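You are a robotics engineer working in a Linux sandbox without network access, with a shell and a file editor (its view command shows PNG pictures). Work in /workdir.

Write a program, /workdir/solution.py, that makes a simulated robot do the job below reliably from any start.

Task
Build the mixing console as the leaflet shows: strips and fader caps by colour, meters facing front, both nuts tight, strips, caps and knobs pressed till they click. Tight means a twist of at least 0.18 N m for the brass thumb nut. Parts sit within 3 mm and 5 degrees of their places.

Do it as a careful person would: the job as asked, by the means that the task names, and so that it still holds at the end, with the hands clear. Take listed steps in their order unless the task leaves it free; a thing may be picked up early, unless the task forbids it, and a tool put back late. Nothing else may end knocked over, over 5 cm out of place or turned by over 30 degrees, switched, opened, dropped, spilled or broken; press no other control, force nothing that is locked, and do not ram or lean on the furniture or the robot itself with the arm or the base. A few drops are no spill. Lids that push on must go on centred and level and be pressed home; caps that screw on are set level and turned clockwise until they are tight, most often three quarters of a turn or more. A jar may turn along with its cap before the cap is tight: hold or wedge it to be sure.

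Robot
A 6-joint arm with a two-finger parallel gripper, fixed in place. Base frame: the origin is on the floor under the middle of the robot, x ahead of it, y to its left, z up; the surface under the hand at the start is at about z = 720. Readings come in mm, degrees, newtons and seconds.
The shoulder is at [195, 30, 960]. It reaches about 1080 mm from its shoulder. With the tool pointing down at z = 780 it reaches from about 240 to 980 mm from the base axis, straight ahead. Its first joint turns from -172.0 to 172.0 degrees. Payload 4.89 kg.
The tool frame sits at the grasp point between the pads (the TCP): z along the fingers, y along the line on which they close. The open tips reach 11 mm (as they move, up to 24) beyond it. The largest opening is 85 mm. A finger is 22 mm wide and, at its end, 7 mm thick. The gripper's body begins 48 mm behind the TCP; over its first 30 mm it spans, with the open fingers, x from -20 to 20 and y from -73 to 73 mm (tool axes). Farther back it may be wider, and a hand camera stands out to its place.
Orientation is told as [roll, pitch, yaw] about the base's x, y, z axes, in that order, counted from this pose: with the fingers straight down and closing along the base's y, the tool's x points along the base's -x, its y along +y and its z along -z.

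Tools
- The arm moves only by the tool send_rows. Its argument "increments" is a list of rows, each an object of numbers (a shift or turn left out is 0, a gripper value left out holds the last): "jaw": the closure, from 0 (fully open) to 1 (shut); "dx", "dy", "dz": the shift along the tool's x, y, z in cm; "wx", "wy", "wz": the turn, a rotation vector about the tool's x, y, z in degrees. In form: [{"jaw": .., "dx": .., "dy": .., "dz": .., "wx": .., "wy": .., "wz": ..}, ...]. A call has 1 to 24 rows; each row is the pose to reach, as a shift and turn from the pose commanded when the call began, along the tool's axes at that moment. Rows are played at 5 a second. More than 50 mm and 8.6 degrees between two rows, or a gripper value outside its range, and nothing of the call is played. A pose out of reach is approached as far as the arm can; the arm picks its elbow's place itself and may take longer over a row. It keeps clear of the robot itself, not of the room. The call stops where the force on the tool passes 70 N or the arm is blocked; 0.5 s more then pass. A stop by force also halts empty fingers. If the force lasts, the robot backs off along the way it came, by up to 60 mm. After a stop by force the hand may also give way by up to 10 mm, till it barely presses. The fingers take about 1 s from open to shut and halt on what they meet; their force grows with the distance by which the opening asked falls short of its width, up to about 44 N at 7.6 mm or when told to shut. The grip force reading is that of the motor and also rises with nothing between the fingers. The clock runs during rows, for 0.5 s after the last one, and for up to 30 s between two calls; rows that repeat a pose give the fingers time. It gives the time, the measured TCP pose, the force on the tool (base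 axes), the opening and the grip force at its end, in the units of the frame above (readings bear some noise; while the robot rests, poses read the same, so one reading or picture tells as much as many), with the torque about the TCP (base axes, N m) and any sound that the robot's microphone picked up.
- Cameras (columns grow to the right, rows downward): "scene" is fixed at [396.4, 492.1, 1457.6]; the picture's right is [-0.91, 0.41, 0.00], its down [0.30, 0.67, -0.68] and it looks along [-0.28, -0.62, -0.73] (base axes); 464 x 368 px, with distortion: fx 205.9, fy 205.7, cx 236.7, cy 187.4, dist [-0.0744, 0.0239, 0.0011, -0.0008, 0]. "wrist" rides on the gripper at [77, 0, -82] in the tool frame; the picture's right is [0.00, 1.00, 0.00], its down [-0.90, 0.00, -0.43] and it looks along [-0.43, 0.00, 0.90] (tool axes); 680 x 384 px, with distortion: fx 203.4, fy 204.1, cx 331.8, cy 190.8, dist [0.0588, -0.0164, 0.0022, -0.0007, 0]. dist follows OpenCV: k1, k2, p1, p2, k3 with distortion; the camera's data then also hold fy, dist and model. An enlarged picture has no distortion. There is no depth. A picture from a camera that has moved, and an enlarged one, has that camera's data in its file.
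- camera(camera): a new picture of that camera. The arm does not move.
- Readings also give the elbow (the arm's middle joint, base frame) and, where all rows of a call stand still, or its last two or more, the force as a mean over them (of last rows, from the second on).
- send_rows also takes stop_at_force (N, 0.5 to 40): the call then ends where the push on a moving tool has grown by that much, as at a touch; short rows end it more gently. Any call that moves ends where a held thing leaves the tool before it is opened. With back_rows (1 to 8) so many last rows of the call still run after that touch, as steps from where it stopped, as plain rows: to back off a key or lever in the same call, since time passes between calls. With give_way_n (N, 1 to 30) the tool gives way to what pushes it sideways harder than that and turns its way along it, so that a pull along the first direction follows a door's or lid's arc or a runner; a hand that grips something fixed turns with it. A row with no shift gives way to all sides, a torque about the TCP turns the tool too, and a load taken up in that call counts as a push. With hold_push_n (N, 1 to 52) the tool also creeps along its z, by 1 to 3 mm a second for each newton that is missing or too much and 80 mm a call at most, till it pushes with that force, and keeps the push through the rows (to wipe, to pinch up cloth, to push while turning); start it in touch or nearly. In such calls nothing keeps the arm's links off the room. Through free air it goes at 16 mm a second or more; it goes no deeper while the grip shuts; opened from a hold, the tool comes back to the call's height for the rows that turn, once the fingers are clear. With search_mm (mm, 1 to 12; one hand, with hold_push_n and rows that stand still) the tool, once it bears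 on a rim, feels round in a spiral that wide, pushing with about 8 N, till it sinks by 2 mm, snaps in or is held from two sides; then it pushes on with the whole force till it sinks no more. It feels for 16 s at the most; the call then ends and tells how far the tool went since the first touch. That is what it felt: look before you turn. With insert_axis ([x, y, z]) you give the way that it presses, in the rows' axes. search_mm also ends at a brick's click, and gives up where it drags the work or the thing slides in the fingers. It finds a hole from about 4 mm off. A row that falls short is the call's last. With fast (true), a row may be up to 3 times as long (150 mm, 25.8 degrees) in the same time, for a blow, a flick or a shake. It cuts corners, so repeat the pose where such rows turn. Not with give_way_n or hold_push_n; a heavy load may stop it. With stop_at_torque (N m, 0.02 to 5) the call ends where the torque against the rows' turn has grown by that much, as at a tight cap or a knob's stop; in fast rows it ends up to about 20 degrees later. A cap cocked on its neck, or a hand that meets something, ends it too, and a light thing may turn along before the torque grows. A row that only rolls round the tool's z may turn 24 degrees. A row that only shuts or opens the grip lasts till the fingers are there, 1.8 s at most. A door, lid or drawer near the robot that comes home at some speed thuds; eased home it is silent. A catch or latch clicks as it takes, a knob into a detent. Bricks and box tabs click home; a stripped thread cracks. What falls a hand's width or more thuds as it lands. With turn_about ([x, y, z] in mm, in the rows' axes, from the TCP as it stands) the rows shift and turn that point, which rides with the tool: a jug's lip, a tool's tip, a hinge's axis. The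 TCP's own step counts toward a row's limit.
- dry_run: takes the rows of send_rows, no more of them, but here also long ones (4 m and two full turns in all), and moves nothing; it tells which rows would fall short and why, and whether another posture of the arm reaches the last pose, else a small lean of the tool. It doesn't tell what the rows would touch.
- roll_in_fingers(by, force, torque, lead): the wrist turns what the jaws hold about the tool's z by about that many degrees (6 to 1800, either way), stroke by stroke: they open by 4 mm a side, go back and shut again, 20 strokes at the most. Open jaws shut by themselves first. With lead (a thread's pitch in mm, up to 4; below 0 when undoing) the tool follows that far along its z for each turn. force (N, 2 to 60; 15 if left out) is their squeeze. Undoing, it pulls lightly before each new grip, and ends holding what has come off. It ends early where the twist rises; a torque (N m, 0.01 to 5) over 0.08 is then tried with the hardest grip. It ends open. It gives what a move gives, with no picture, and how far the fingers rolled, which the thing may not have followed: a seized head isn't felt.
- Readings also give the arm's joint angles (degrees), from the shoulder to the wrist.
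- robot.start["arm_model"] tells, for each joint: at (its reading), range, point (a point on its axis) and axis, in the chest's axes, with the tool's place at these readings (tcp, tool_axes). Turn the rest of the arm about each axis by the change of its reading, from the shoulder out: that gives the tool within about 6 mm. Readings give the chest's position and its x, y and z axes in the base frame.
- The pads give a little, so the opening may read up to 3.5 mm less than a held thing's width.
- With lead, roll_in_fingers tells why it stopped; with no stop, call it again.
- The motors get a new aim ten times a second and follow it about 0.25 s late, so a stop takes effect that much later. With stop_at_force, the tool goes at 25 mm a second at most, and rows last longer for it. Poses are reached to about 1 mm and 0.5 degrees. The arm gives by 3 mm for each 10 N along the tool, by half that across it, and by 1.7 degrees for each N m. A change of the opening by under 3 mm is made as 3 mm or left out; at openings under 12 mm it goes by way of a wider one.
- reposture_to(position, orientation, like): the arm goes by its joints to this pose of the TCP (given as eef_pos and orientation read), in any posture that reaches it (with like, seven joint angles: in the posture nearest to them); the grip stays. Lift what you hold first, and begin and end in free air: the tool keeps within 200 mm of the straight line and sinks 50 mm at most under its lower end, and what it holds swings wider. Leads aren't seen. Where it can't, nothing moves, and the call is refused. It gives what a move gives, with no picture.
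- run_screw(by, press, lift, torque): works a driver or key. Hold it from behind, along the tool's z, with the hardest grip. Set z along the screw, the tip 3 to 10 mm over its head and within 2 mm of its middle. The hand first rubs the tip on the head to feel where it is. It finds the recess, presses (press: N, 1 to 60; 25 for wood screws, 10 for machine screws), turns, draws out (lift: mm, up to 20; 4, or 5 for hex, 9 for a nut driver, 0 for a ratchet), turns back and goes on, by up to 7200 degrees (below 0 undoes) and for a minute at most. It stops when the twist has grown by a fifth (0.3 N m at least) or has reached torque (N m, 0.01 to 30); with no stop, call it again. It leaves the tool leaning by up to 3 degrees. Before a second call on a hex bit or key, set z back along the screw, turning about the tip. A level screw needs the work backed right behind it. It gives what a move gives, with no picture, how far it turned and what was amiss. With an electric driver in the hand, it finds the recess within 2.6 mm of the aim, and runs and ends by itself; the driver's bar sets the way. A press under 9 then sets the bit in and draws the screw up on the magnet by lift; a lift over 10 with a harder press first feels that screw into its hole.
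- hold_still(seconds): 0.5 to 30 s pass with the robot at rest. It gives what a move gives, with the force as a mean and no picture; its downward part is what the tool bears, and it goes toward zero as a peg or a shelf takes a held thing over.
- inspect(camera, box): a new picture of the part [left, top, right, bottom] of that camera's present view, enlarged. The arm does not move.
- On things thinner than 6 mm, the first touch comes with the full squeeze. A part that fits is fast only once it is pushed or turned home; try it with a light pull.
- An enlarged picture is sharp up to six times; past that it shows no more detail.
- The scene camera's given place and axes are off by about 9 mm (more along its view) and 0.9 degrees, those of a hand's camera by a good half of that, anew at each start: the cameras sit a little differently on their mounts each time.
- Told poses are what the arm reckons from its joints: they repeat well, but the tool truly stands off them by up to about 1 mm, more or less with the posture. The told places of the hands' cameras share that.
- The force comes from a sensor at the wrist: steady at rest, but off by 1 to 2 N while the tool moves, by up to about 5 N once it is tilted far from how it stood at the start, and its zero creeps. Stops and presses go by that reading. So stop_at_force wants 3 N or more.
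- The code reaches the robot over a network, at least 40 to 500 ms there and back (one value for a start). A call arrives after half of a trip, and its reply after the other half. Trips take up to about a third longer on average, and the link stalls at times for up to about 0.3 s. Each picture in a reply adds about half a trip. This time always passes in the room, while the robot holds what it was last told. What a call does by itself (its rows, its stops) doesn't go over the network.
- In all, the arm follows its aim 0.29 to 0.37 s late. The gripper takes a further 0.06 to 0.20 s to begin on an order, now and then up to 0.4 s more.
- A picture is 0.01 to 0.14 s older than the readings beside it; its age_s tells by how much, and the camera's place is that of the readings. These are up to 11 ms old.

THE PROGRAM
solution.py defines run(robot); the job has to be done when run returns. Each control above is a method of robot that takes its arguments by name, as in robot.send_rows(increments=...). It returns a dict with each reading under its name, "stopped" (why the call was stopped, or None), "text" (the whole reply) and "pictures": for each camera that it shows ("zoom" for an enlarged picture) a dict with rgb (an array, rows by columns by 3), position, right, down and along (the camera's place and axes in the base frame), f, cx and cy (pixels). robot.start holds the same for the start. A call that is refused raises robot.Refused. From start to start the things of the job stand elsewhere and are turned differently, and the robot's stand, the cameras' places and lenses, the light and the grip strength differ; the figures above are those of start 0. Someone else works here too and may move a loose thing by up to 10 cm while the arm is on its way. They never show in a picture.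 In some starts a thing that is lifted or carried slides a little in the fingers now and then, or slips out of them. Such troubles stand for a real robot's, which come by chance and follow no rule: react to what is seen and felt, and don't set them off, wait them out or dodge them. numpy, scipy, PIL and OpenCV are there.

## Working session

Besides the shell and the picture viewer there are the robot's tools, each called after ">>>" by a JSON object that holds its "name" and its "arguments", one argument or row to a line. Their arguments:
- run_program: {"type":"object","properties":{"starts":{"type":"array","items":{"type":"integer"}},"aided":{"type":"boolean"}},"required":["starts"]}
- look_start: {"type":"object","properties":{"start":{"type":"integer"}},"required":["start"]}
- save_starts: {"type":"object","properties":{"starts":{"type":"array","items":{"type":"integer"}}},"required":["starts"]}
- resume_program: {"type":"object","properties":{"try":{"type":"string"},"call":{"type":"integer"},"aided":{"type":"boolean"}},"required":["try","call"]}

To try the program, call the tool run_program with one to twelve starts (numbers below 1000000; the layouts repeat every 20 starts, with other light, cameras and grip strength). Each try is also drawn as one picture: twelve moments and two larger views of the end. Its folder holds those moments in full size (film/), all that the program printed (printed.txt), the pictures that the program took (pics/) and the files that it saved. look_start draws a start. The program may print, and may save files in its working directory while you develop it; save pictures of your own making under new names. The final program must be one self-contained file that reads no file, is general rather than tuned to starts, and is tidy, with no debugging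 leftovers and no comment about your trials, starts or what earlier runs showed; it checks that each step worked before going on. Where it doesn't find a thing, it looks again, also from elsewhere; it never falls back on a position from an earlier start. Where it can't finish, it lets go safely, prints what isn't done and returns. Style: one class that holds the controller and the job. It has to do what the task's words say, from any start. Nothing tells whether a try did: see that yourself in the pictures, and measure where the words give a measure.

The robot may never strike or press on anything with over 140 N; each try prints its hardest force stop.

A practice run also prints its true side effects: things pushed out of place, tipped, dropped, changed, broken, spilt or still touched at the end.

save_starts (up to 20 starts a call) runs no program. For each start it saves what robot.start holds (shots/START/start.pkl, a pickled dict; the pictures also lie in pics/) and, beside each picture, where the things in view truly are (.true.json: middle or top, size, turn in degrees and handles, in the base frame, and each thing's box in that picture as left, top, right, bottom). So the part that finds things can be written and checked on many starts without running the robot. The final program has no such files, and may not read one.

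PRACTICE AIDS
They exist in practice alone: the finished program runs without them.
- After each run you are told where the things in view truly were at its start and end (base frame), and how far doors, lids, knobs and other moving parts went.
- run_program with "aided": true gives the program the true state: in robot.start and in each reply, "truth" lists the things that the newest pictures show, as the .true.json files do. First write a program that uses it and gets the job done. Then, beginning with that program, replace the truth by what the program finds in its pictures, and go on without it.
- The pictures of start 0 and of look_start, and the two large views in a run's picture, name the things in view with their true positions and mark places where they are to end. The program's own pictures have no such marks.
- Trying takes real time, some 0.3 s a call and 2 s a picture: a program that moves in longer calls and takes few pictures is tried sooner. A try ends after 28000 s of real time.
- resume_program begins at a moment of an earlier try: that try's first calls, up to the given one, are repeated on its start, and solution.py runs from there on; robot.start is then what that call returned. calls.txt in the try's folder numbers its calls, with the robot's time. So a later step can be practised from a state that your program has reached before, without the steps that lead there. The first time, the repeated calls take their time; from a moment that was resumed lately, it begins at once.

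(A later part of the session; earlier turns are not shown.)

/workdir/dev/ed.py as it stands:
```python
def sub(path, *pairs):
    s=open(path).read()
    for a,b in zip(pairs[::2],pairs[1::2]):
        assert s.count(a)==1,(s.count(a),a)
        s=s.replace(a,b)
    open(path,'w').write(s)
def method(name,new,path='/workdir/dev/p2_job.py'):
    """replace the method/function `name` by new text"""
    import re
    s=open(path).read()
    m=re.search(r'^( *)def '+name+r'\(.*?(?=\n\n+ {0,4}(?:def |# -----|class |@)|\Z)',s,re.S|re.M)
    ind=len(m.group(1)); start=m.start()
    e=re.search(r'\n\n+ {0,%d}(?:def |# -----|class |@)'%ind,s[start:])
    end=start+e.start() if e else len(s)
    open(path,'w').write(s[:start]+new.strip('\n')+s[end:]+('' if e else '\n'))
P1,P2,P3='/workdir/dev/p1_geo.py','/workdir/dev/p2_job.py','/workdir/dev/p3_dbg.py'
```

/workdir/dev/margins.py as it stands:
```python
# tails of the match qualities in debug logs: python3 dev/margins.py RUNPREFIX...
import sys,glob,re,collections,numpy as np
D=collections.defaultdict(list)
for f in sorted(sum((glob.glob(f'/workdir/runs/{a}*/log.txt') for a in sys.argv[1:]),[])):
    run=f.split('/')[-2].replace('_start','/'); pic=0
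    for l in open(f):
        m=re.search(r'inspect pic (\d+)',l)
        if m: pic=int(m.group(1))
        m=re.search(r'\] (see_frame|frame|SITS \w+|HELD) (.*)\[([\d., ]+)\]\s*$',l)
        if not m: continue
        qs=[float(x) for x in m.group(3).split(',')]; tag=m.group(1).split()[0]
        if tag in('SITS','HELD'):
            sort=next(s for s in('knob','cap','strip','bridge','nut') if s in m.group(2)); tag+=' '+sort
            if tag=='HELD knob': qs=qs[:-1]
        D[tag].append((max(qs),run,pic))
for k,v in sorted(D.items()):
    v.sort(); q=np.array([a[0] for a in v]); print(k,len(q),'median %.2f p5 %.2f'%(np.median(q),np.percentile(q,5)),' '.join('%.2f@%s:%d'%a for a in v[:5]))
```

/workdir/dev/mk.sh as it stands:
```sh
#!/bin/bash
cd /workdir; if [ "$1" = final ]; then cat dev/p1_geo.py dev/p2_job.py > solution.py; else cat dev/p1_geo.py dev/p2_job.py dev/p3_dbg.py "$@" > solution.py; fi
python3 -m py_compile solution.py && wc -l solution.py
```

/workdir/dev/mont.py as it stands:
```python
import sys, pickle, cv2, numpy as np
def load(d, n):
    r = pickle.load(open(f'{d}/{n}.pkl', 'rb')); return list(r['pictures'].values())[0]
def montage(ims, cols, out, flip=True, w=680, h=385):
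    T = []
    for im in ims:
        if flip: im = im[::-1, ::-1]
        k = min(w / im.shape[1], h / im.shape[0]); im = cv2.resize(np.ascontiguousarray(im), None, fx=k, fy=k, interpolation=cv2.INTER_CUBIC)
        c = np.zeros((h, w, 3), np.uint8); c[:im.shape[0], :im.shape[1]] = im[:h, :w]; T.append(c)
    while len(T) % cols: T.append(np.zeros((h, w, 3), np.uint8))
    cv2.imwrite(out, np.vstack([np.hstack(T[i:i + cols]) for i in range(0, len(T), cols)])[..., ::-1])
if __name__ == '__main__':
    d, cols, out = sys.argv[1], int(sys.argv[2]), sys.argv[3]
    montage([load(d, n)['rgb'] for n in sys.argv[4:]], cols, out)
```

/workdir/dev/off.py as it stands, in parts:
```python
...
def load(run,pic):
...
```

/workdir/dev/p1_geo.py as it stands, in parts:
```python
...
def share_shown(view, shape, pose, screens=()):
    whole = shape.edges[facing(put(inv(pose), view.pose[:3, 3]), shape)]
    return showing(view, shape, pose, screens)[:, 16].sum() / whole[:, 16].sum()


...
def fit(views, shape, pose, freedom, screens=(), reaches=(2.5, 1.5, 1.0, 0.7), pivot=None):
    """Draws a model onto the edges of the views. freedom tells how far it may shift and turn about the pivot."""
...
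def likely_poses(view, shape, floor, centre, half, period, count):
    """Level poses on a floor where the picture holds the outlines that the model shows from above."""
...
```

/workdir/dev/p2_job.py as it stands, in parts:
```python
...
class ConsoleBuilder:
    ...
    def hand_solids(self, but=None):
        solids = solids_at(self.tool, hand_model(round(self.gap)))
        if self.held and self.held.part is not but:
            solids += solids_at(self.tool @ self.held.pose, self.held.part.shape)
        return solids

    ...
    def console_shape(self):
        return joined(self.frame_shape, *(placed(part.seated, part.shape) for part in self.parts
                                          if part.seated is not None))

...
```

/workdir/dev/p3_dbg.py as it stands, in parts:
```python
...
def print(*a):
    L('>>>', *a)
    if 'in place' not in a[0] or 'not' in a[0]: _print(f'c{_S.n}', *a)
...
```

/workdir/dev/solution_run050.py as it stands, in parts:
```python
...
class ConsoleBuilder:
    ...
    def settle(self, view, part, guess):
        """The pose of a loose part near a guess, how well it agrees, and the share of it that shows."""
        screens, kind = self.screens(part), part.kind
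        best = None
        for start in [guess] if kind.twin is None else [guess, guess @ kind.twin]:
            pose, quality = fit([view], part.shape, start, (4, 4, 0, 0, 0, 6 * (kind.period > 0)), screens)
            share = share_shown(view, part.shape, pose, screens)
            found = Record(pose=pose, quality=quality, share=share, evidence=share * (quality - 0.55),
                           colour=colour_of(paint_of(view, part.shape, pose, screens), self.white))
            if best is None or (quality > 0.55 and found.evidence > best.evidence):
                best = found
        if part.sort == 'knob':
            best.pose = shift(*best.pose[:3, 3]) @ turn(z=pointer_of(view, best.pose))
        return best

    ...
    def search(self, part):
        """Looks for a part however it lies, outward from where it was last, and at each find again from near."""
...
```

```bash
cd /workdir; cp dev/p1_geo.py dev/p1_v4.py; cp dev/p2_job.py dev/p2_v4.py
python3 - <<'E'
import sys; sys.path.insert(0,'dev')
from ed import *
method('search_frame','''
    def search_frame(self, view, centre, half):
        """The frame's pose in a view, wherever it stands near the centre, or None.

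        Till the camera has been measured, the frame may seem to stand higher or lower than it does.
        """
        shape, screens = self.console_shape(), self.hand_solids()
        guesses = [guess for rise in ((0,) if self.parts else (0, -18, 18))
                   for guess in likely_poses(view, shape, self.floor + rise, centre, half, 360, 4)]
        found = [fit([view], shape, guess, (8, 8, 15, 0, 0, 4), screens, reaches=(8, 5, 3, 2, 1))
                 for guess in guesses + [self.frame] * (self.frame is not None)]
        pose, quality = max(found, key=lambda pair: pair[1], default=(None, 0))
        return pose if quality > self.SEEN and share_shown(view, shape, pose) > 0.9 else None
''')
E
export OMP_NUM_THREADS=1 OPENBLAS_NUM_THREADS=1
cd runs; A=$(ls -d 050_* 052_start14*); B=$(ls -d 055_* 052_start15*); cd ..
time (timeout 570 python3 /tmp/c6.py 1 $A > /tmp/o1 2>&1 &  timeout 570 python3 /tmp/c6.py 2 $B > /tmp/o2 2>&1; wait); cat /tmp/o1 /tmp/o2
```

```text
050_start141 | ok | [-0.5  4.5  9.  -0.1 -0.2 -0.3] | ok | ok | ok | ok
050_start142 | ok | [ 3.3 -1.2  3.9 -0.1  0.2  0.4] | ok | ok | ok | ok
050_start143 | ok | [ 1.2 -1.3 16.2 -0.2  0.1  0.1] | ok | ok | ok | ok
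050_start144 | ok | [ 2.2 -0.4 -2.8 -0.  -0.7 -0.1] | ok | ok | ok | ok
050_start145 | ok | [-3.1  0.5  3.6  0.4 -0.3 -0.1] | ok | ok | ok | ok
050_start146 | ok | [-6.  -0.2  2.6 -0.5  0.5 -0.3] | ok | ok | ok | ok
052_start147 | ok | [-0.9 -2.7  7.9 -0.5 -0.1  0.1] | ok | ok | ok | ok
052_start148 | ok | [-0.5 -1.  -3.2 -0.  -0.4  0.5] | ok | ok | ok | ok
052_start149 | ok | [ 7.9 -4.2  6.  -0.1 -0.3  0.3] | ok | ok | ok | ok
052_start150 | ok | [  0.7  -3.5 -12.2  -0.3  -0.4  -0.3] | ok | ok | ok | ok
052_start151 | ok | [ 1.1  1.9  5.4  0.4 -0.2  0.4] | ok | ok | ok | ok
052_start152 | ok | [-3.5  1.4 11.1  0.2  0.   0.2] | ok | ok | ok | ok
055_start153 | ok | [ 4.  -1.9  4.3  0.2  0.4 -0.1] | ok | ok | ok | ok
055_start154 | ok | [-1.3  4.5 -6.  -0.3  0.   0.3] | ok | ok | ok | ok
055_start155 | ok | [-1.  -0.  21.7  0.3  0.3 -0.4] | ok | ok | ok | ok
055_start156 | ok | [-5.3 -0.3 -5.3  0.7 -0.1  0.3] | ok | ok | ok | ok
055_start157 | ok | [-2.2  0.5  4.1 -0.2  0.  -0.7] | ok | ok | ok | ok
055_start158 | ok | [-0.  -0.1  2.1  0.2  0.2  0. ] | ok | ok | ok | ok
real	8m8.488s
user	16m1.458s
sys	0m5.007s
```

```bash
cd /workdir; cat dev/p3_dbg.py | head -70; grep -h -o "grip[a-z_ ]*[0-9.]*" runs/049_start135/log.txt | head -3
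```

```text
# ======== development only ========
import pickle as _pk, time as _tm, traceback as _tb
np.set_printoptions(precision=2, suppress=True, linewidth=200)
_B = ConsoleBuilder
_log = open('log.txt', 'w')
_S = Record(n=0, b=None, truth=[], clock=0, t0=_tm.time())
_print = print
def L(*a):
    _print(f'[{_S.clock:6.1f} c{_S.n}]', *a, file=_log, flush=True)
def print(*a):
    L('>>>', *a)
    if 'in place' not in a[0] or 'not' in a[0]: _print(f'c{_S.n}', *a)
def _s(T): return None if T is None else np.r_[T[:3, 3], six_of(turn(z=-heading(T)) @ T)[3:5], heading(T)].round(2).tolist()
_STD = ('clock', 'eef_pos', 'orientation', 'contact_force', 'wrist_torque', 'finger_gap', 'gripper_force', 'joint angles', 'elbow', 'joints allow', 'chest', 'mean force')
_known = []
def _truth(t):
    for o in (t if isinstance(t, list) else t.get('things', [])):
        if 'yaw' not in o: continue
        v = np.r_[o['centre'], o['yaw'] / 2, o['tilt'] / 2]
        if not any(n == o['name'] and np.abs(v - w).max() < 3 for n, w in _known):
            _known.append((o['name'], v)); L('TRUE', o['name'], o['centre'], 'yaw', wrap(o['yaw'] + 90), 'tilt', o['tilt'], o['foot_top_z'])
class _Robot:
    def __init__(s, r): s._r = r; s.start = r.start; s.Refused = r.Refused; s.pics = 0
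    def __getattr__(s, k):
        f = getattr(s._r, k)
        def g(**kw):
            r = f(**kw); _S.n += 1
            if r.get('truth'): _S.truth = r['truth']; _truth(r['truth'])
            if 'eef_pos' in r:
                _S.clock = r['clock']; ex = ' | '.join(l for l in r['text'].split('\n') if l and not l.startswith(_STD))
                L('  ', k, {a: b for a, b in kw.items() if a != 'increments'} or '', r['eef_pos'], r['orientation'], 'F', r['contact_force'], 'g', r['finger_gap'], ex[:230])
            else:
                s.pics += 1; L('  ', k, 'pic', s.pics, kw.get('box'))
            return r
        return g
_fit = fit
def fit(views, shape, pose, freedom, *a, **k):
    p, q = _fit(views, shape, pose, freedom, *a, **k); _S.q = q; _S.qs = getattr(_S, 'qs', [])[-30:] + [round(q, 2)]
    return p, q
def _wrap(name, after):
    f = getattr(_B, name)
    def g(s, *a, **k):
        _S.qs = []; pre = Record(held=s.held and s.held.pose.copy(), frame=s.frame, poses={p.name: p.pose for p in s.parts})
        r = None
        try:
            r = f(s, *a, **k); return r
        finally:
            try: after(s, pre, r, *a)
            except Exception as e: L('dbg', name, repr(e))
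    setattr(_B, name, g)
def _changes(tag):
    def f(s, pre, r, *a):
        for p in s.parts:
            o = pre.poses[p.name]
            if p.pose is not o and (o is None or p.pose is None or len(a) > 1 and a[1] is p or apart(o, p.pose)[0] > 1): L(tag, p.name, _s(o), '->', _s(p.pose))
        L(tag, 'q', _S.qs)
    return f
_wrap('check_loose', _changes('check')); _wrap('seek_lost', _changes('seek'))
_wrap('find_frame', lambda s, pre, r: L('frame', _s(s.frame), _S.qs))
_wrap('calibrate_camera', lambda s, pre, r: L('calib', six_of(s.mount_error), _s(s.frame), r, s.white, _S.qs))
_wrap('see_held', lambda s, pre, r, v: L('HELD', s.held.part.name, six_of(s.held.pose @ inv(pre.held))[3:], (s.held.pose - pre.held)[:3, 3], _S.qs))
_wrap('see_place', lambda s, pre, r, v, p: L('PLACE', p.name, 'frame', _s(s.frame), 'seat', _s(s.seat_of(p)), 'nominal', _s(s.frame @ (p.host.seat if p.host else np.eye(4)) @ p.seat), _S.qs))
_wrap('plan', lambda s, pre, r, p: L('plan', p.name, r and (r.grip.width, _s(p.pose @ r.grip.pose @ DOWN), r.opening, r.spin, round(r.cost, 1))))
_wrap('press', lambda s, pre, r, *a: s.held and L('pressed', a, 'height', round(s.height(), 2), 'off', six_of(inv(s.goal()) @ s.tool)))
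_wrap('enter', lambda s, pre, r, *a: s.held and L('ENTER', s.held.part.name, r, a, 'height', round(s.height(), 2), 'off', six_of(inv(s.goal()) @ s.tool)))
def _conf(s, pre, r, p, v): L('SITS', r, p.name, _s(inv(s.seat_of(p)) @ _S.p), _S.qs)
_fit2 = fit
def fit(*a, **k):
```

```bash
cd /workdir; cat > dev/x_degrade.py <<'E'

_view0 = view_of
_rng = np.random.default_rng(1)
def view_of(picture, *a, **k):
    p = dict(picture); rgb = cv2.GaussianBlur(np.asarray(p['rgb'], np.float32), (0, 0), 1.0)
    rgb = rgb * 0.75 * np.array([1.08, 1.0, 0.9]) + _rng.normal(0, 3, rgb.shape)
    p['rgb'] = np.clip(rgb, 0, 255).astype(np.uint8)
    return _view0(p, *a, **k)
E
dev/mk.sh dev/x_degrade.py
```

```text
1779 solution.py
```

>>> {"name": "run_program", "arguments": {
  "starts": [139,135],
  "aided": true
}}

```text
start 139: the program ran to its end; ended at 1045 s after 363 calls; force stops 0; side effects: none; picture: runs/056_start139/film.png
truly, at the start (base frame, mm): meter bridge middle [747.0, -558.0, 769.0], turned -90.0 degrees; red channel strip middle [637.0, 15.0, 770.0], turned -90.0 degrees; yellow channel strip middle [649.0, -85.0, 770.0], turned -90.0 degrees; green channel strip middle [637.0, 115.0, 770.0], turned -90.0 degrees; blue channel strip middle [649.0, -35.0, 770.0], turned -90.0 degrees; white main strip middle [637.0, 65.0, 769.0], turned -90.0 degrees; brass thumb nut middle [682.0, -495.0, 755.0], turned -90.0 degrees; brass thumb nut middle [682.0, -565.0, 755.0], turned -90.0 degrees; red fader cap middle [565.0, -555.0, 754.0], turned -102.0 degrees; yellow fader cap middle [565.0, -455.0, 754.0], turned -96.0 degrees; green fader cap middle [565.0, -655.0, 754.0], turned -90.0 degrees; blue fader cap middle [565.0, -505.0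, 754.0], turned -84.0 degrees; white fader cap middle [565.0, -605.0, 754.0], turned -78.0 degrees; gain knob middle [625.0, -460.0, 755.0], turned -90.0 degrees; gain knob middle [625.0, -510.0, 755.0], turned -40.0 degrees; gain knob middle [625.0, -560.0, 755.0], turned 10.0 degrees
truly, at the end (base frame, mm): meter bridge middle [698.0, -271.0, 807.0], turned -90.0 degrees; red channel strip middle [624.0, -178.0, 784.0], turned -90.0 degrees; yellow channel strip middle [624.0, -224.0, 784.0], turned -90.0 degrees; green channel strip middle [624.0, -270.0, 784.0], turned -90.0 degrees; blue channel strip middle [624.0, -316.0, 784.0], turned -90.0 degrees; white main strip middle [624.0, -362.0, 783.0], turned -90.0 degrees; brass thumb nut middle [701.0, -162.0, 799.0], turned -116.0 degrees; brass thumb nut middle [701.0, -378.0, 799.0], turned -116.0 degrees; red fader cap middle [587.0, -178.0, 802.0], turned -90.0 degrees; yellow fader cap middle [587.0, -224.0, 802.0], turned -90.0 degrees; green fader cap middle [587.0, -270.0, 802.0], turned -90.0 degrees; blue fader cap middle [587.0, -316.0, 802.0], turned -90.0 degrees; white fader cap middle [587.0, -362.0, 802.0], turned -91.0 degrees; gain knob middle [657.0, -316.0, 803.0], turned -89.0 degrees; gain knob middle [657.0, -178.0, 803.0], turned -89.0 degrees; gain knob middle [657.0, -270.0, 803.0], turned -90.0 degrees
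c363 the console is built
clock 1044.9 calls 363 cpu 42 real 711

start 135: the program ran to its end; ended at 1440 s after 628 calls; force stops 0; side effects: none; picture: runs/056_start135/film.png
truly, at the start (base frame, mm): meter bridge middle [697.0, -558.0, 769.0], turned -90.0 degrees; red channel strip middle [587.0, 15.0, 770.0], turned -90.0 degrees; yellow channel strip middle [599.0, -85.0, 770.0], turned -90.0 degrees; green channel strip middle [587.0, 115.0, 770.0], turned -90.0 degrees; blue channel strip middle [599.0, -35.0, 770.0], turned -90.0 degrees; white main strip middle [587.0, 65.0, 769.0], turned -90.0 degrees; brass thumb nut middle [632.0, -495.0, 755.0], turned -90.0 degrees; brass thumb nut middle [632.0, -565.0, 755.0], turned -90.0 degrees; red fader cap middle [515.0, -555.0, 754.0], turned -102.0 degrees; yellow fader cap middle [515.0, -455.0, 754.0], turned -96.0 degrees; green fader cap middle [515.0, -655.0, 754.0], turned -90.0 degrees; blue fader cap middle [515.0, -505.0, 754.0], turned -84.0 degrees; white fader cap middle [515.0, -605.0, 754.0], turned -78.0 degrees; gain knob middle [575.0, -460.0, 755.0], turned -90.0 degrees; gain knob middle [575.0, -510.0, 755.0], turned -40.0 degrees; gain knob middle [575.0, -560.0, 755.0], turned 10.0 degrees
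truly, at the end (base frame, mm): meter bridge middle [647.0, -269.0, 807.0], turned -90.0 degrees; red channel strip middle [573.0, -178.0, 784.0], turned -90.0 degrees; yellow channel strip middle [573.0, -224.0, 784.0], turned -90.0 degrees; green channel strip middle [574.0, -270.0, 784.0], turned -90.0 degrees; blue channel strip middle [574.0, -316.0, 784.0], turned -90.0 degrees; white main strip middle [574.0, -362.0, 783.0], turned -90.0 degrees; brass thumb nut middle [650.0, -162.0, 799.0], turned -116.0 degrees; brass thumb nut middle [651.0, -378.0, 799.0], turned -117.0 degrees; red fader cap middle [536.0, -178.0, 802.0], turned -90.0 degrees; yellow fader cap middle [536.0, -224.0, 802.0], turned -90.0 degrees; green fader cap middle [537.0, -270.0, 802.0], turned -90.0 degrees; blue fader cap middle [537.0, -316.0, 802.0], turned -90.0 degrees; white fader cap middle [537.0, -362.0, 802.0], turned -90.0 degrees; gain knob middle [607.0, -316.0, 803.0], turned -89.0 degrees; gain knob middle [606.0, -178.0, 803.0], turned -89.0 degrees; gain knob middle [606.0, -224.0, 803.0], turned -90.0 degrees
c333 meter bridge: it does not stay in its place
c628 the console is built
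clock 1439.5 calls 628 cpu 210 real 1034
```

```bash
cd /workdir; python3 dev/margins.py 056; grep -n "check\|seek\|LOOK\|>>>" runs/056_start135/log.txt | grep -v "in place$" | cut -c1-210 | awk 'NR<=70'
```

```text
HELD bridge 2 median 0.63 p5 0.60 0.60@056/139:50 0.66@056/135:195
HELD cap 10 median 0.77 p5 0.65 0.65@056/135:213 0.66@056/135:222 0.72@056/135:216 0.73@056/139:64 0.77@056/139:67
HELD knob 9 median 0.81 p5 0.75 0.75@056/135:230 0.76@056/135:234 0.78@056/139:81 0.79@056/139:90 0.81@056/135:240
HELD nut 4 median 0.89 p5 0.84 0.84@056/135:203 0.87@056/139:54 0.90@056/139:57 0.91@056/135:206
HELD strip 10 median 0.73 p5 0.70 0.70@056/139:36 0.71@056/139:45 0.72@056/139:42 0.73@056/135:36 0.73@056/135:48
SITS bridge 10 median 0.59 p5 0.55 0.54@056/139:52 0.56@056/139:51 0.57@056/139:93 0.58@056/139:59 0.58@056/139:75
SITS cap 30 median 0.81 p5 0.65 0.61@056/135:243 0.63@056/135:224 0.67@056/139:93 0.69@056/139:75 0.72@056/139:75
SITS knob 16 median 0.82 p5 0.64 0.55@056/135:243 0.67@056/135:243 0.71@056/139:93 0.72@056/139:93 0.73@056/135:243
SITS nut 16 median 0.67 p5 0.65 0.63@056/139:59 0.65@056/135:208 0.65@056/135:224 0.65@056/139:93 0.66@056/135:224
SITS strip 60 median 0.76 p5 0.69 0.65@056/139:52 0.67@056/139:47 0.68@056/139:93 0.69@056/135:243 0.69@056/139:75
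frame 2 median 0.73 p5 0.71 0.71@056/135:1 0.75@056/139:1
see_frame 47 median 0.70 p5 0.58 0.56@056/139:50 0.56@056/139:57 0.58@056/135:206 0.59@056/135:203 0.62@056/135:195
40:[  43.1 c21] check q []
53:[  43.1 c33] seek meter bridge None -> [697.18, -557.38, 748.08, 0.0, 0.0, -0.02]
54:[  43.1 c33] seek left nut None -> [631.96, -494.22, 748.08, 0.0, 0.0, 0.0]
55:[  43.1 c33] seek right nut None -> [631.98, -564.3, 748.08, 0.0, 0.0, 0.0]
56:[  43.1 c33] seek red fader cap None -> [514.9, -554.34, 748.08, 0.0, 0.0, 168.05]
57:[  43.1 c33] seek yellow fader cap None -> [514.88, -454.38, 748.08, 0.0, 0.0, 174.11]
58:[  43.1 c33] seek green fader cap None -> [514.9, -654.22, 748.08, 0.0, 0.0, 0.24]
59:[  43.1 c33] seek white fader cap None -> [514.97, -604.3, 748.08, 0.0, 0.0, 12.17]
60:[  43.1 c33] seek knob of the red strip None -> [574.86, -559.29, 748.08, 0.0, 0.0, 100.39]
61:[  43.1 c33] seek knob of the yellow strip None -> [574.86, -609.25, 748.08, 0.0, 0.0, 149.83]
62:[  43.1 c33] seek knob of the green strip None -> [574.95, -509.33, 748.08, 0.0, 0.0, 50.16]
63:[  43.1 c33] seek knob of the blue strip None -> [574.94, -459.27, 748.08, 0.0, 0.0, 0.41]
64:[  43.1 c33] seek q [0.48, 0.71, 0.63, 0.69, 0.59, 0.39, 0.0, 0.53, 0.44, 0.4, 0.0, 0.46, 0.0, 0.36, 0.06, 0.4, 0.07, 0.27, 0.04, 0.0, 0.5, 0.44, 0.13, 0.98, 0.99, 0.91, 0.99, 0.93, 1.0, 0.87, 1.0]
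67:[  54.3 c35] check q []
77:[  54.3 c44] seek red strip None -> [579.54, 15.18, 748.08, 0.0, 0.0, -0.06]
78:[  54.3 c44] seek yellow strip None -> [591.54, -84.77, 748.08, 0.0, 0.0, -0.05]
79:[  54.3 c44] seek green strip None -> [579.49, 115.26, 748.08, 0.0, 0.0, -0.06]
80:[  54.3 c44] seek blue strip None -> [591.42, -34.83, 748.08, 0.0, 0.0, -0.08]
81:[  54.3 c44] seek q [0.51, 0.81, 0.77, 0.87, 0.82, 0.78, 0.77, 0.75, 0.73, 0.64, 0.65, 0.67, 0.63, 0.45, 0.47, 0.0, 0.4, 0.5, 0.36, 0.46, 0.36, 0.35, 0.65, 0.0, 0.3, 0.24, 0.38, 0.36, 0.4, 0.38, 0.32]
84:[  61.7 c46] check green strip [579.49, 115.26, 748.08, 0.0, 0.0, -0.06] -> [578.48, 115.48, 748.08, 0.0, 0.0, -0.29]
85:[  61.7 c46] check q [0.65, 0.55, 0.7, 0.63, 0.67, 0.57, 0.66, 0.58]
87:[  61.7 c47] seek white strip None -> [579.4, 65.44, 748.08, 0.0, 0.0, 0.07]
88:[  61.7 c47] seek q [0.7, 0.43, 0.37, 0.67, 0.57, 0.55, 0.54, 0.55, 0.54, 0.58, 0.66, 0.55, 0.64, 0.5, 0.5, 0.7, 0.66, 0.0, 0.29, 0.0, 0.0, 0.0, 0.0, 0.34, 0.0, 0.0, 0.0, 0.0, 0.38, 0.27, 0.33]
93:[  67.9 c50] check white strip [579.4, 65.44, 748.08, 0.0, 0.0, 0.07] -> [579.4, 65.19, 748.08, 0.0, 0.0, 0.02]
94:[  67.9 c50] check q [0.74, 0.71, 0.74, 0.73, 0.76, 0.7, 0.68, 0.69]
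130:[  99.2 c67] check yellow strip [590.69, -84.62, 748.08, 0.0, 0.0, 0.03] -> [591.34, -84.57, 748.08, 0.0, 0.0, -0.02]
131:[  99.2 c67] check q [0.76, 0.74, 0.74, 0.75, 0.81, 0.8]
166:[ 126.9 c83] check blue strip [591.33, -34.3, 748.08, 0.0, 0.0, 0.09] -> None
167:[ 126.9 c83] check q [0.79, 0.78, 0.04, 0.05]
171:[ 131.1 c86] check q [0.69, 0.58, 0.71, 0.62]
173:[ 131.1 c87] seek blue strip None -> [534.83, -66.88, 748.08, 0.0, 0.0, 12.86]
174:[ 131.1 c87] seek q [0.72, 0.6, 0.71, 0.53, 0.56, 0.55, 0.49, 0.53, 0.54, 0.52, 0.51, 0.0, 0.0, 0.0, 0.0, 0.76, 0.71, 0.0, 0.0, 0.0, 0.0, 0.0, 0.0, 0.0, 0.0, 0.0, 0.0, 0.0, 0.0, 0.0, 0.0]
179:[ 136.7 c90] check blue strip [534.83, -66.88, 748.08, 0.0, 0.0, 12.86] -> [534.56, -66.79, 748.08, 0.0, 0.0, 12.92]
180:[ 136.7 c90] check q [0.8, 0.77]
214:[ 164.7 c106] check red strip [579.26, 15.28, 748.08, 0.0, 0.0, 0.01] -> [579.53, 15.25, 748.08, 0.0, 0.0, 0.03]
215:[ 164.7 c106] check q [0.78, 0.75, 0.76, 0.72]
249:[ 192.8 c122] check green strip [579.43, 115.78, 748.08, 0.0, 0.0, -0.0] -> [539.21, 115.36, 748.08, 0.0, 0.0, 179.87]
250:[ 192.8 c122] check q [0.75, 0.77]
256:[ 198.2 c126] check green strip [539.21, 115.36, 748.08, 0.0, 0.0, 179.87] -> [579.07, 115.32, 748.08, 0.0, 0.0, 0.15]
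257:[ 198.2 c126] check q [0.62, 0.71]
263:[ 203.5 c130] check green strip [579.07, 115.32, 748.08, 0.0, 0.0, 0.15] -> [579.07, 115.49, 748.08, 0.0, 0.0, 0.09]
264:[ 203.5 c130] check q [0.74, 0.75]
309:[ 237.8 c149] check meter bridge [697.18, -557.38, 748.08, 0.0, 0.0, -0.02] -> None
310:[ 237.8 c149] check yellow fader cap [514.88, -454.38, 748.08, 0.0, 0.0, 174.11] -> [513.39, -453.2, 748.08, 0.0, 0.0, 169.61]
311:[ 237.8 c149] check white fader cap [514.97, -604.3, 748.08, 0.0, 0.0, 12.17] -> [514.2, -604.97, 748.08, 0.0, 0.0, 10.95]
312:[ 237.8 c149] check knob of the red strip [574.86, -559.29, 748.08, 0.0, 0.0, 100.39] -> None
313:[ 237.8 c149] check q [0.41, 0.47, 0.72, 0.61, 0.67, 0.62, 0.46, 0.49, 0.63, 0.98, 0.63, 0.33]
317:[ 243.4 c152] check red fader cap [514.68, -555.25, 748.08, 0.0, 0.0, 167.75] -> [514.92, -554.2, 748.08, 0.0, 0.0, 168.39]
318:[ 243.4 c152] check yellow fader cap [513.39, -453.2, 748.08, 0.0, 0.0, 169.61] -> [514.83, -454.31, 748.08, 0.0, 0.0, 174.42]
319:[ 243.4 c152] check white fader cap [514.2, -604.97, 748.08, 0.0, 0.0, 10.95] -> [514.97, -604.23, 748.08, 0.0, 0.0, 14.25]
320:[ 243.4 c152] check q [0.73, 0.58, 0.75, 0.73, 0.59, 0.8, 0.74, 0.48, 0.67, 0.47, 0.6, 0.38]
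323:[ 243.4 c154] seek blue fader cap None -> [515.02, -504.13, 748.08, 0.0, 0.0, 6.08]
324:[ 243.4 c154] seek knob of the red strip None -> [575.01, -559.17, 748.08, 0.0, 0.0, 99.6]
325:[ 243.4 c154] seek q [0.47, 0.41, 0.4, 0.0, 0.82, 0.74, 0.49, 0.71, 0.72, 0.67, 0.47, 0.36, 0.0, 0.6, 0.38, 0.45, 0.01, 0.51, 0.14, 0.43, 0.04, 0.42, 0.21, 0.41, 0.22, 0.0, 0.46, 0.28, 0.0, 0.98, 0.99]
328:[ 247.9 c156] check q [0.61, 0.65, 0.71, 0.91, 0.71, 0.86, 0.74, 0.8, 0.77, 0.75]
330:[ 247.9 c157] seek q [0.56, 0.4, 0.35, 0.23, 0.3, 0.26, 0.2, 0.12, 0.22, 0.2, 0.12, 0.13, 0.56, 0.32]
333:[ 251.9 c159] check green fader cap [515.4, -654.3, 748.08, 0.0, 0.0, -0.13] -> [514.32, -654.25, 748.08, 0.0, 0.0, -0.23]
334:[ 251.9 c159] check knob of the blue strip [574.83, -459.57, 748.08, 0.0, 0.0, 1.1] -> None
335:[ 251.9 c159] check q [0.67, 0.65, 0.59, 0.8, 0.51, 0.81, 0.82, 0.71, 0.49, 0.74, 0.59, 0.57, 0.32, 0.45, 0.25]
336:[ 251.9 c159] seek q [0.27, 0.29, 0.26, 0.25, 0.24, 0.15, 0.2, 0.75, 0.6, 0.72, 0.5, 0.57, 0.34, 0.39, 0.0, 0.43, 0.27, 0.34, 0.08, 0.43, 0.08, 0.36, 0.0, 0.36, 0.18, 0.0, 0.15, 0.37, 0.0, 0.29, 0.11]
339:[ 256.8 c161] check green fader cap [514.32, -654.25, 748.08, 0.0, 0.0, -0.23] -> [515.57, -654.43, 748.08, 0.0, 0.0, 0.31]
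340:[ 256.8 c161] check q [0.73, 0.71, 0.56, 0.61, 0.53, 0.64, 0.54, 0.68, 0.2, 0.66, 0.23, 0.56, 0.22]
343:[ 256.8 c163] seek meter bridge None -> [697.17, -557.72, 748.08, 0.0, 0.0, 0.01]
344:[ 256.8 c163] seek knob of the blue strip None -> [574.77, -459.46, 748.08, 0.0, 0.0, 0.56]
345:[ 256.8 c163] seek q [0.08, 0.09, 0.09, 0.69, 0.48, 0.67, 0.2, 0.46, 0.0, 0.65, 0.23, 0.46, 0.11, 0.55, 0.2, 0.47, 0.1, 0.56, 0.04, 0.55, 0.21, 0.45, 0.09, 0.61, 0.39, 0.59, 0.0, 0.32, 0.13, 0.91, 1.0]
350:[ 263.9 c166] check meter bridge [697.17, -557.72, 748.08, 0.0, 0.0, 0.01] -> None
351:[ 263.9 c166] check right nut [632.31, -565.01, 748.08, 0.0, 0.0, 0.0] -> [631.8, -563.98, 748.08, 0.0, 0.0, 0.0]
352:[ 263.9 c166] check knob of the yellow strip [574.07, -609.16, 748.08, 0.0, 0.0, 154.02] -> None
353:[ 263.9 c166] check q [0.46, 0.42, 0.6, 0.69, 0.61, 0.63, 0.7, 0.59, 0.72, 0.59, 0.46, 0.33, 0.76, 0.99, 0.78, 1.0]
357:[ 269.6 c169] check knob of the blue strip [574.95, -459.29, 748.08, 0.0, 0.0, -0.59] -> None
```

```bash
cd /workdir; cat > /tmp/t7.py <<'E'
import sys,re; sys.path.insert(0,'/workdir/dev')
from off import *
for run in sys.argv[1:]:
    pic=0; target=None; out=[]; done=set()
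    for l in open(f'/workdir/runs/{run}/log.txt'):
        m=re.search(r'inspect pic (\d+)',l)
        if m: pic=int(m.group(1))
        m=re.search(r'\] plan (\w+ strip|meter bridge) \(',l)
        if m: target=m.group(1)
        if '] check q' in l and target and target not in done:
            b,v=load(run,pic); p=b.P[target]; sc=b.screens(p); r=[]
            if p.pose is not None:
                for st in (p.pose,p.pose@p.kind.twin):
                    w,q=fit([v],p.shape,st,(4,4,0,0,0,6),sc); s=share_shown(v,p.shape,w,sc); r+=[q,s,s*(q-.55)]
                if r[0]>.3: out.append('%s@%d %.2f/%.2f v %.2f/%.2f d%.2f'%(target[:3],pic,r[0],r[1],r[3],r[4],r[2]-r[5])); done.add(target)
            target=None
    print(run,*out,sep=' | ',flush=True)
E
cd runs; L=$(for d in 049_* 056_* 039_* 037_*; do [ -f $d/log.txt ] && echo $d; done); cd ..; python3 /tmp/t7.py $L
```

```text
049_start108 | yel@29 0.82/1.00 v 0.81/0.91 d0.04 | blu@32 0.82/1.00 v 0.81/0.91 d0.04 | red@35 0.84/1.00 v 0.81/0.91 d0.05 | whi@38 0.78/1.00 v 0.78/0.91 d0.02 | gre@41 0.66/1.00 v 0.79/1.00 d-0.13 | met@47 0.71/0.95 v 0.45/0.96 d0.25
049_start135 | yel@29 0.82/1.00 v 0.81/0.91 d0.03 | blu@32 0.82/1.00 v 0.81/0.91 d0.03 | red@35 0.81/1.00 v 0.80/0.91 d0.03 | whi@38 0.76/1.00 v 0.77/0.91 d0.01 | gre@41 0.84/1.00 v 0.84/0.91 d0.03 | met@45 0.60/0.93 v 0.49/0.93 d0.11
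049_start139 | yel@29 0.85/1.00 v 0.84/0.91 d0.04 | blu@32 0.85/1.00 v 0.83/0.91 d0.05 | red@35 0.84/1.00 v 0.82/0.91 d0.04 | whi@38 0.80/1.00 v 0.78/0.91 d0.04 | gre@41 0.88/1.00 v 0.85/0.91 d0.06 | met@45 0.72/0.93 v 0.47/0.94 d0.23
056_start135 | whi@35 0.68/1.00 v 0.69/0.91 d0.01 | yel@38 0.74/1.00 v 0.75/0.91 d0.02 | blu@44 0.80/1.00 v 0.77/0.91 d0.05 | red@47 0.78/1.00 v 0.75/0.91 d0.05 | gre@50 0.75/1.00 v 0.77/0.91 d-0.00 | met@56 0.41/0.93 v 0.47/0.94 d-0.05
056_start139 | yel@29 0.76/1.00 v 0.75/0.91 d0.03 | blu@32 0.80/1.00 v 0.76/0.91 d0.05 | red@35 0.79/1.00 v 0.75/0.91 d0.06 | whi@38 0.58/1.00 v 0.68/1.00 d-0.10 | gre@44 0.79/1.00 v 0.78/0.91 d0.03 | met@48 0.57/0.93 v 0.39/0.94 d0.18
039_start115 | yel@32 0.97/1.00 v 0.92/0.91 d0.08 | blu@35 0.94/1.00 v 0.92/0.91 d0.06 | red@38 0.94/1.00 v 0.91/0.91 d0.06 | whi@41 0.96/1.00 v 0.93/0.91 d0.07 | gre@44 0.95/1.00 v 0.92/0.91 d0.06 | met@48 0.80/1.00 v 0.52/1.00 d0.29
039_start119 | yel@29 0.91/1.00 v 0.88/0.90 d0.07 | blu@32 0.93/1.00 v 0.89/0.91 d0.07 | red@35 0.91/1.00 v 0.88/0.90 d0.06 | whi@38 0.88/1.00 v 0.86/0.89 d0.05 | gre@88 0.92/1.00 v 0.89/0.92 d0.05 | met@104 0.70/1.00 v 0.55/1.00 d0.15
037_start115 | yel@29 0.97/1.00 v 0.93/0.91 d0.08 | blu@32 0.95/1.00 v 0.92/0.91 d0.07 | red@35 0.93/1.00 v 0.90/0.91 d0.06 | whi@39 0.95/1.00 v 0.93/0.91 d0.05 | gre@256 0.95/1.00 v 0.93/0.91 d0.06
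037_start116 | yel@29 0.97/1.00 v 0.94/0.91 d0.07 | blu@32 0.95/1.00 v 0.93/0.91 d0.06 | red@47 0.95/1.00 v 0.92/0.91 d0.06 | whi@62 0.94/1.00 v 0.93/0.91 d0.05 | gre@65 0.93/1.00 v 0.92/0.91 d0.05 | met@69 0.70/0.96 v 0.46/0.95 d0.23
037_start117 | yel@29 0.91/1.00 v 0.89/0.91 d0.05 | blu@45 0.92/1.00 v 0.90/0.91 d0.06 | red@84 0.92/1.00 v 0.89/0.91 d0.06 | whi@99 0.91/1.00 v 0.89/0.91 d0.05 | gre@102 0.91/1.00 v 0.91/0.91 d0.03 | met@118 0.72/0.95 v 0.47/0.96 d0.24
037_start118 | yel@29 0.93/1.00 v 0.90/0.91 d0.06 | blu@57 0.94/1.00 v 0.90/0.91 d0.07 | red@72 0.92/1.00 v 0.89/0.91 d0.06 | whi@75 0.91/1.00 v 0.87/0.91 d0.07 | gre@90 0.94/1.00 v 0.92/0.91 d0.06 | met@94 0.79/0.88 v 0.47/0.90 d0.28
037_start119 | yel@29 0.93/1.00 v 0.89/0.92 d0.07 | blu@32 0.94/1.00 v 0.89/0.92 d0.07 | red@71 0.92/1.00 v 0.88/0.90 d0.08 | whi@74 0.90/1.00 v 0.87/0.89 d0.06 | gre@77 0.92/1.00 v 0.91/0.91 d0.05 | met@81 0.67/1.00 v 0.52/1.00 d0.15
037_start120 | yel@29 0.97/1.00 v 0.93/0.91 d0.07 | blu@44 0.95/1.00 v 0.92/0.91 d0.06 | red@47 0.96/1.00 v 0.92/0.91 d0.07 | whi@62 0.96/1.00 v 0.92/0.91 d0.07 | gre@65 0.94/1.00 v 0.93/0.91 d0.05 | met@93 0.80/1.00 v 0.56/1.00 d0.24
```

```bash
cd /workdir; python3 - <<'E'
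import sys; sys.path.insert(0,'dev')
from ed import *
sub(P2,'''"""The pose of a loose part near a guess, how well it agrees, and the share of it that shows."""''',
'''"""The pose of a loose part near a guess, how well it agrees, and the share of it that shows.

        The guess's twin is taken instead if it agrees clearly better.
        """''',
'found.evidence > best.evidence):','found.evidence > best.evidence + 0.04):')
E
dev/mk.sh final; awk 'length>120' solution.py | wc -l; diff dev/solution_run050.py solution.py; cp solution.py dev/solution_run057.py
```

```text
1666 solution.py
0
1100c1100,1103
<         """The frame's pose in a view, wherever it stands near the centre, or None."""
---
>         """The frame's pose in a view, wherever it stands near the centre, or None.
> 
>         Till the camera has been measured, the frame may seem to stand higher or lower than it does.
>         """
1101a1105,1106
>         guesses = [guess for rise in ((0,) if self.parts else (0, -18, 18))
>                    for guess in likely_poses(view, shape, self.floor + rise, centre, half, 360, 4)]
1103c1108
<                  for guess in likely_poses(view, shape, self.floor, centre, half, 360, 4)]
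---
>                  for guess in guesses + [self.frame] * (self.frame is not None)]
1144c1149,1152
<         """The pose of a loose part near a guess, how well it agrees, and the share of it that shows."""
---
>         """The pose of a loose part near a guess, how well it agrees, and the share of it that shows.
> 
>         The guess's twin is taken instead if it agrees clearly better.
>         """
1152c1160
<             if best is None or (quality > 0.55 and found.evidence > best.evidence):
---
>             if best is None or (quality > 0.55 and found.evidence > best.evidence + 0.04):
```

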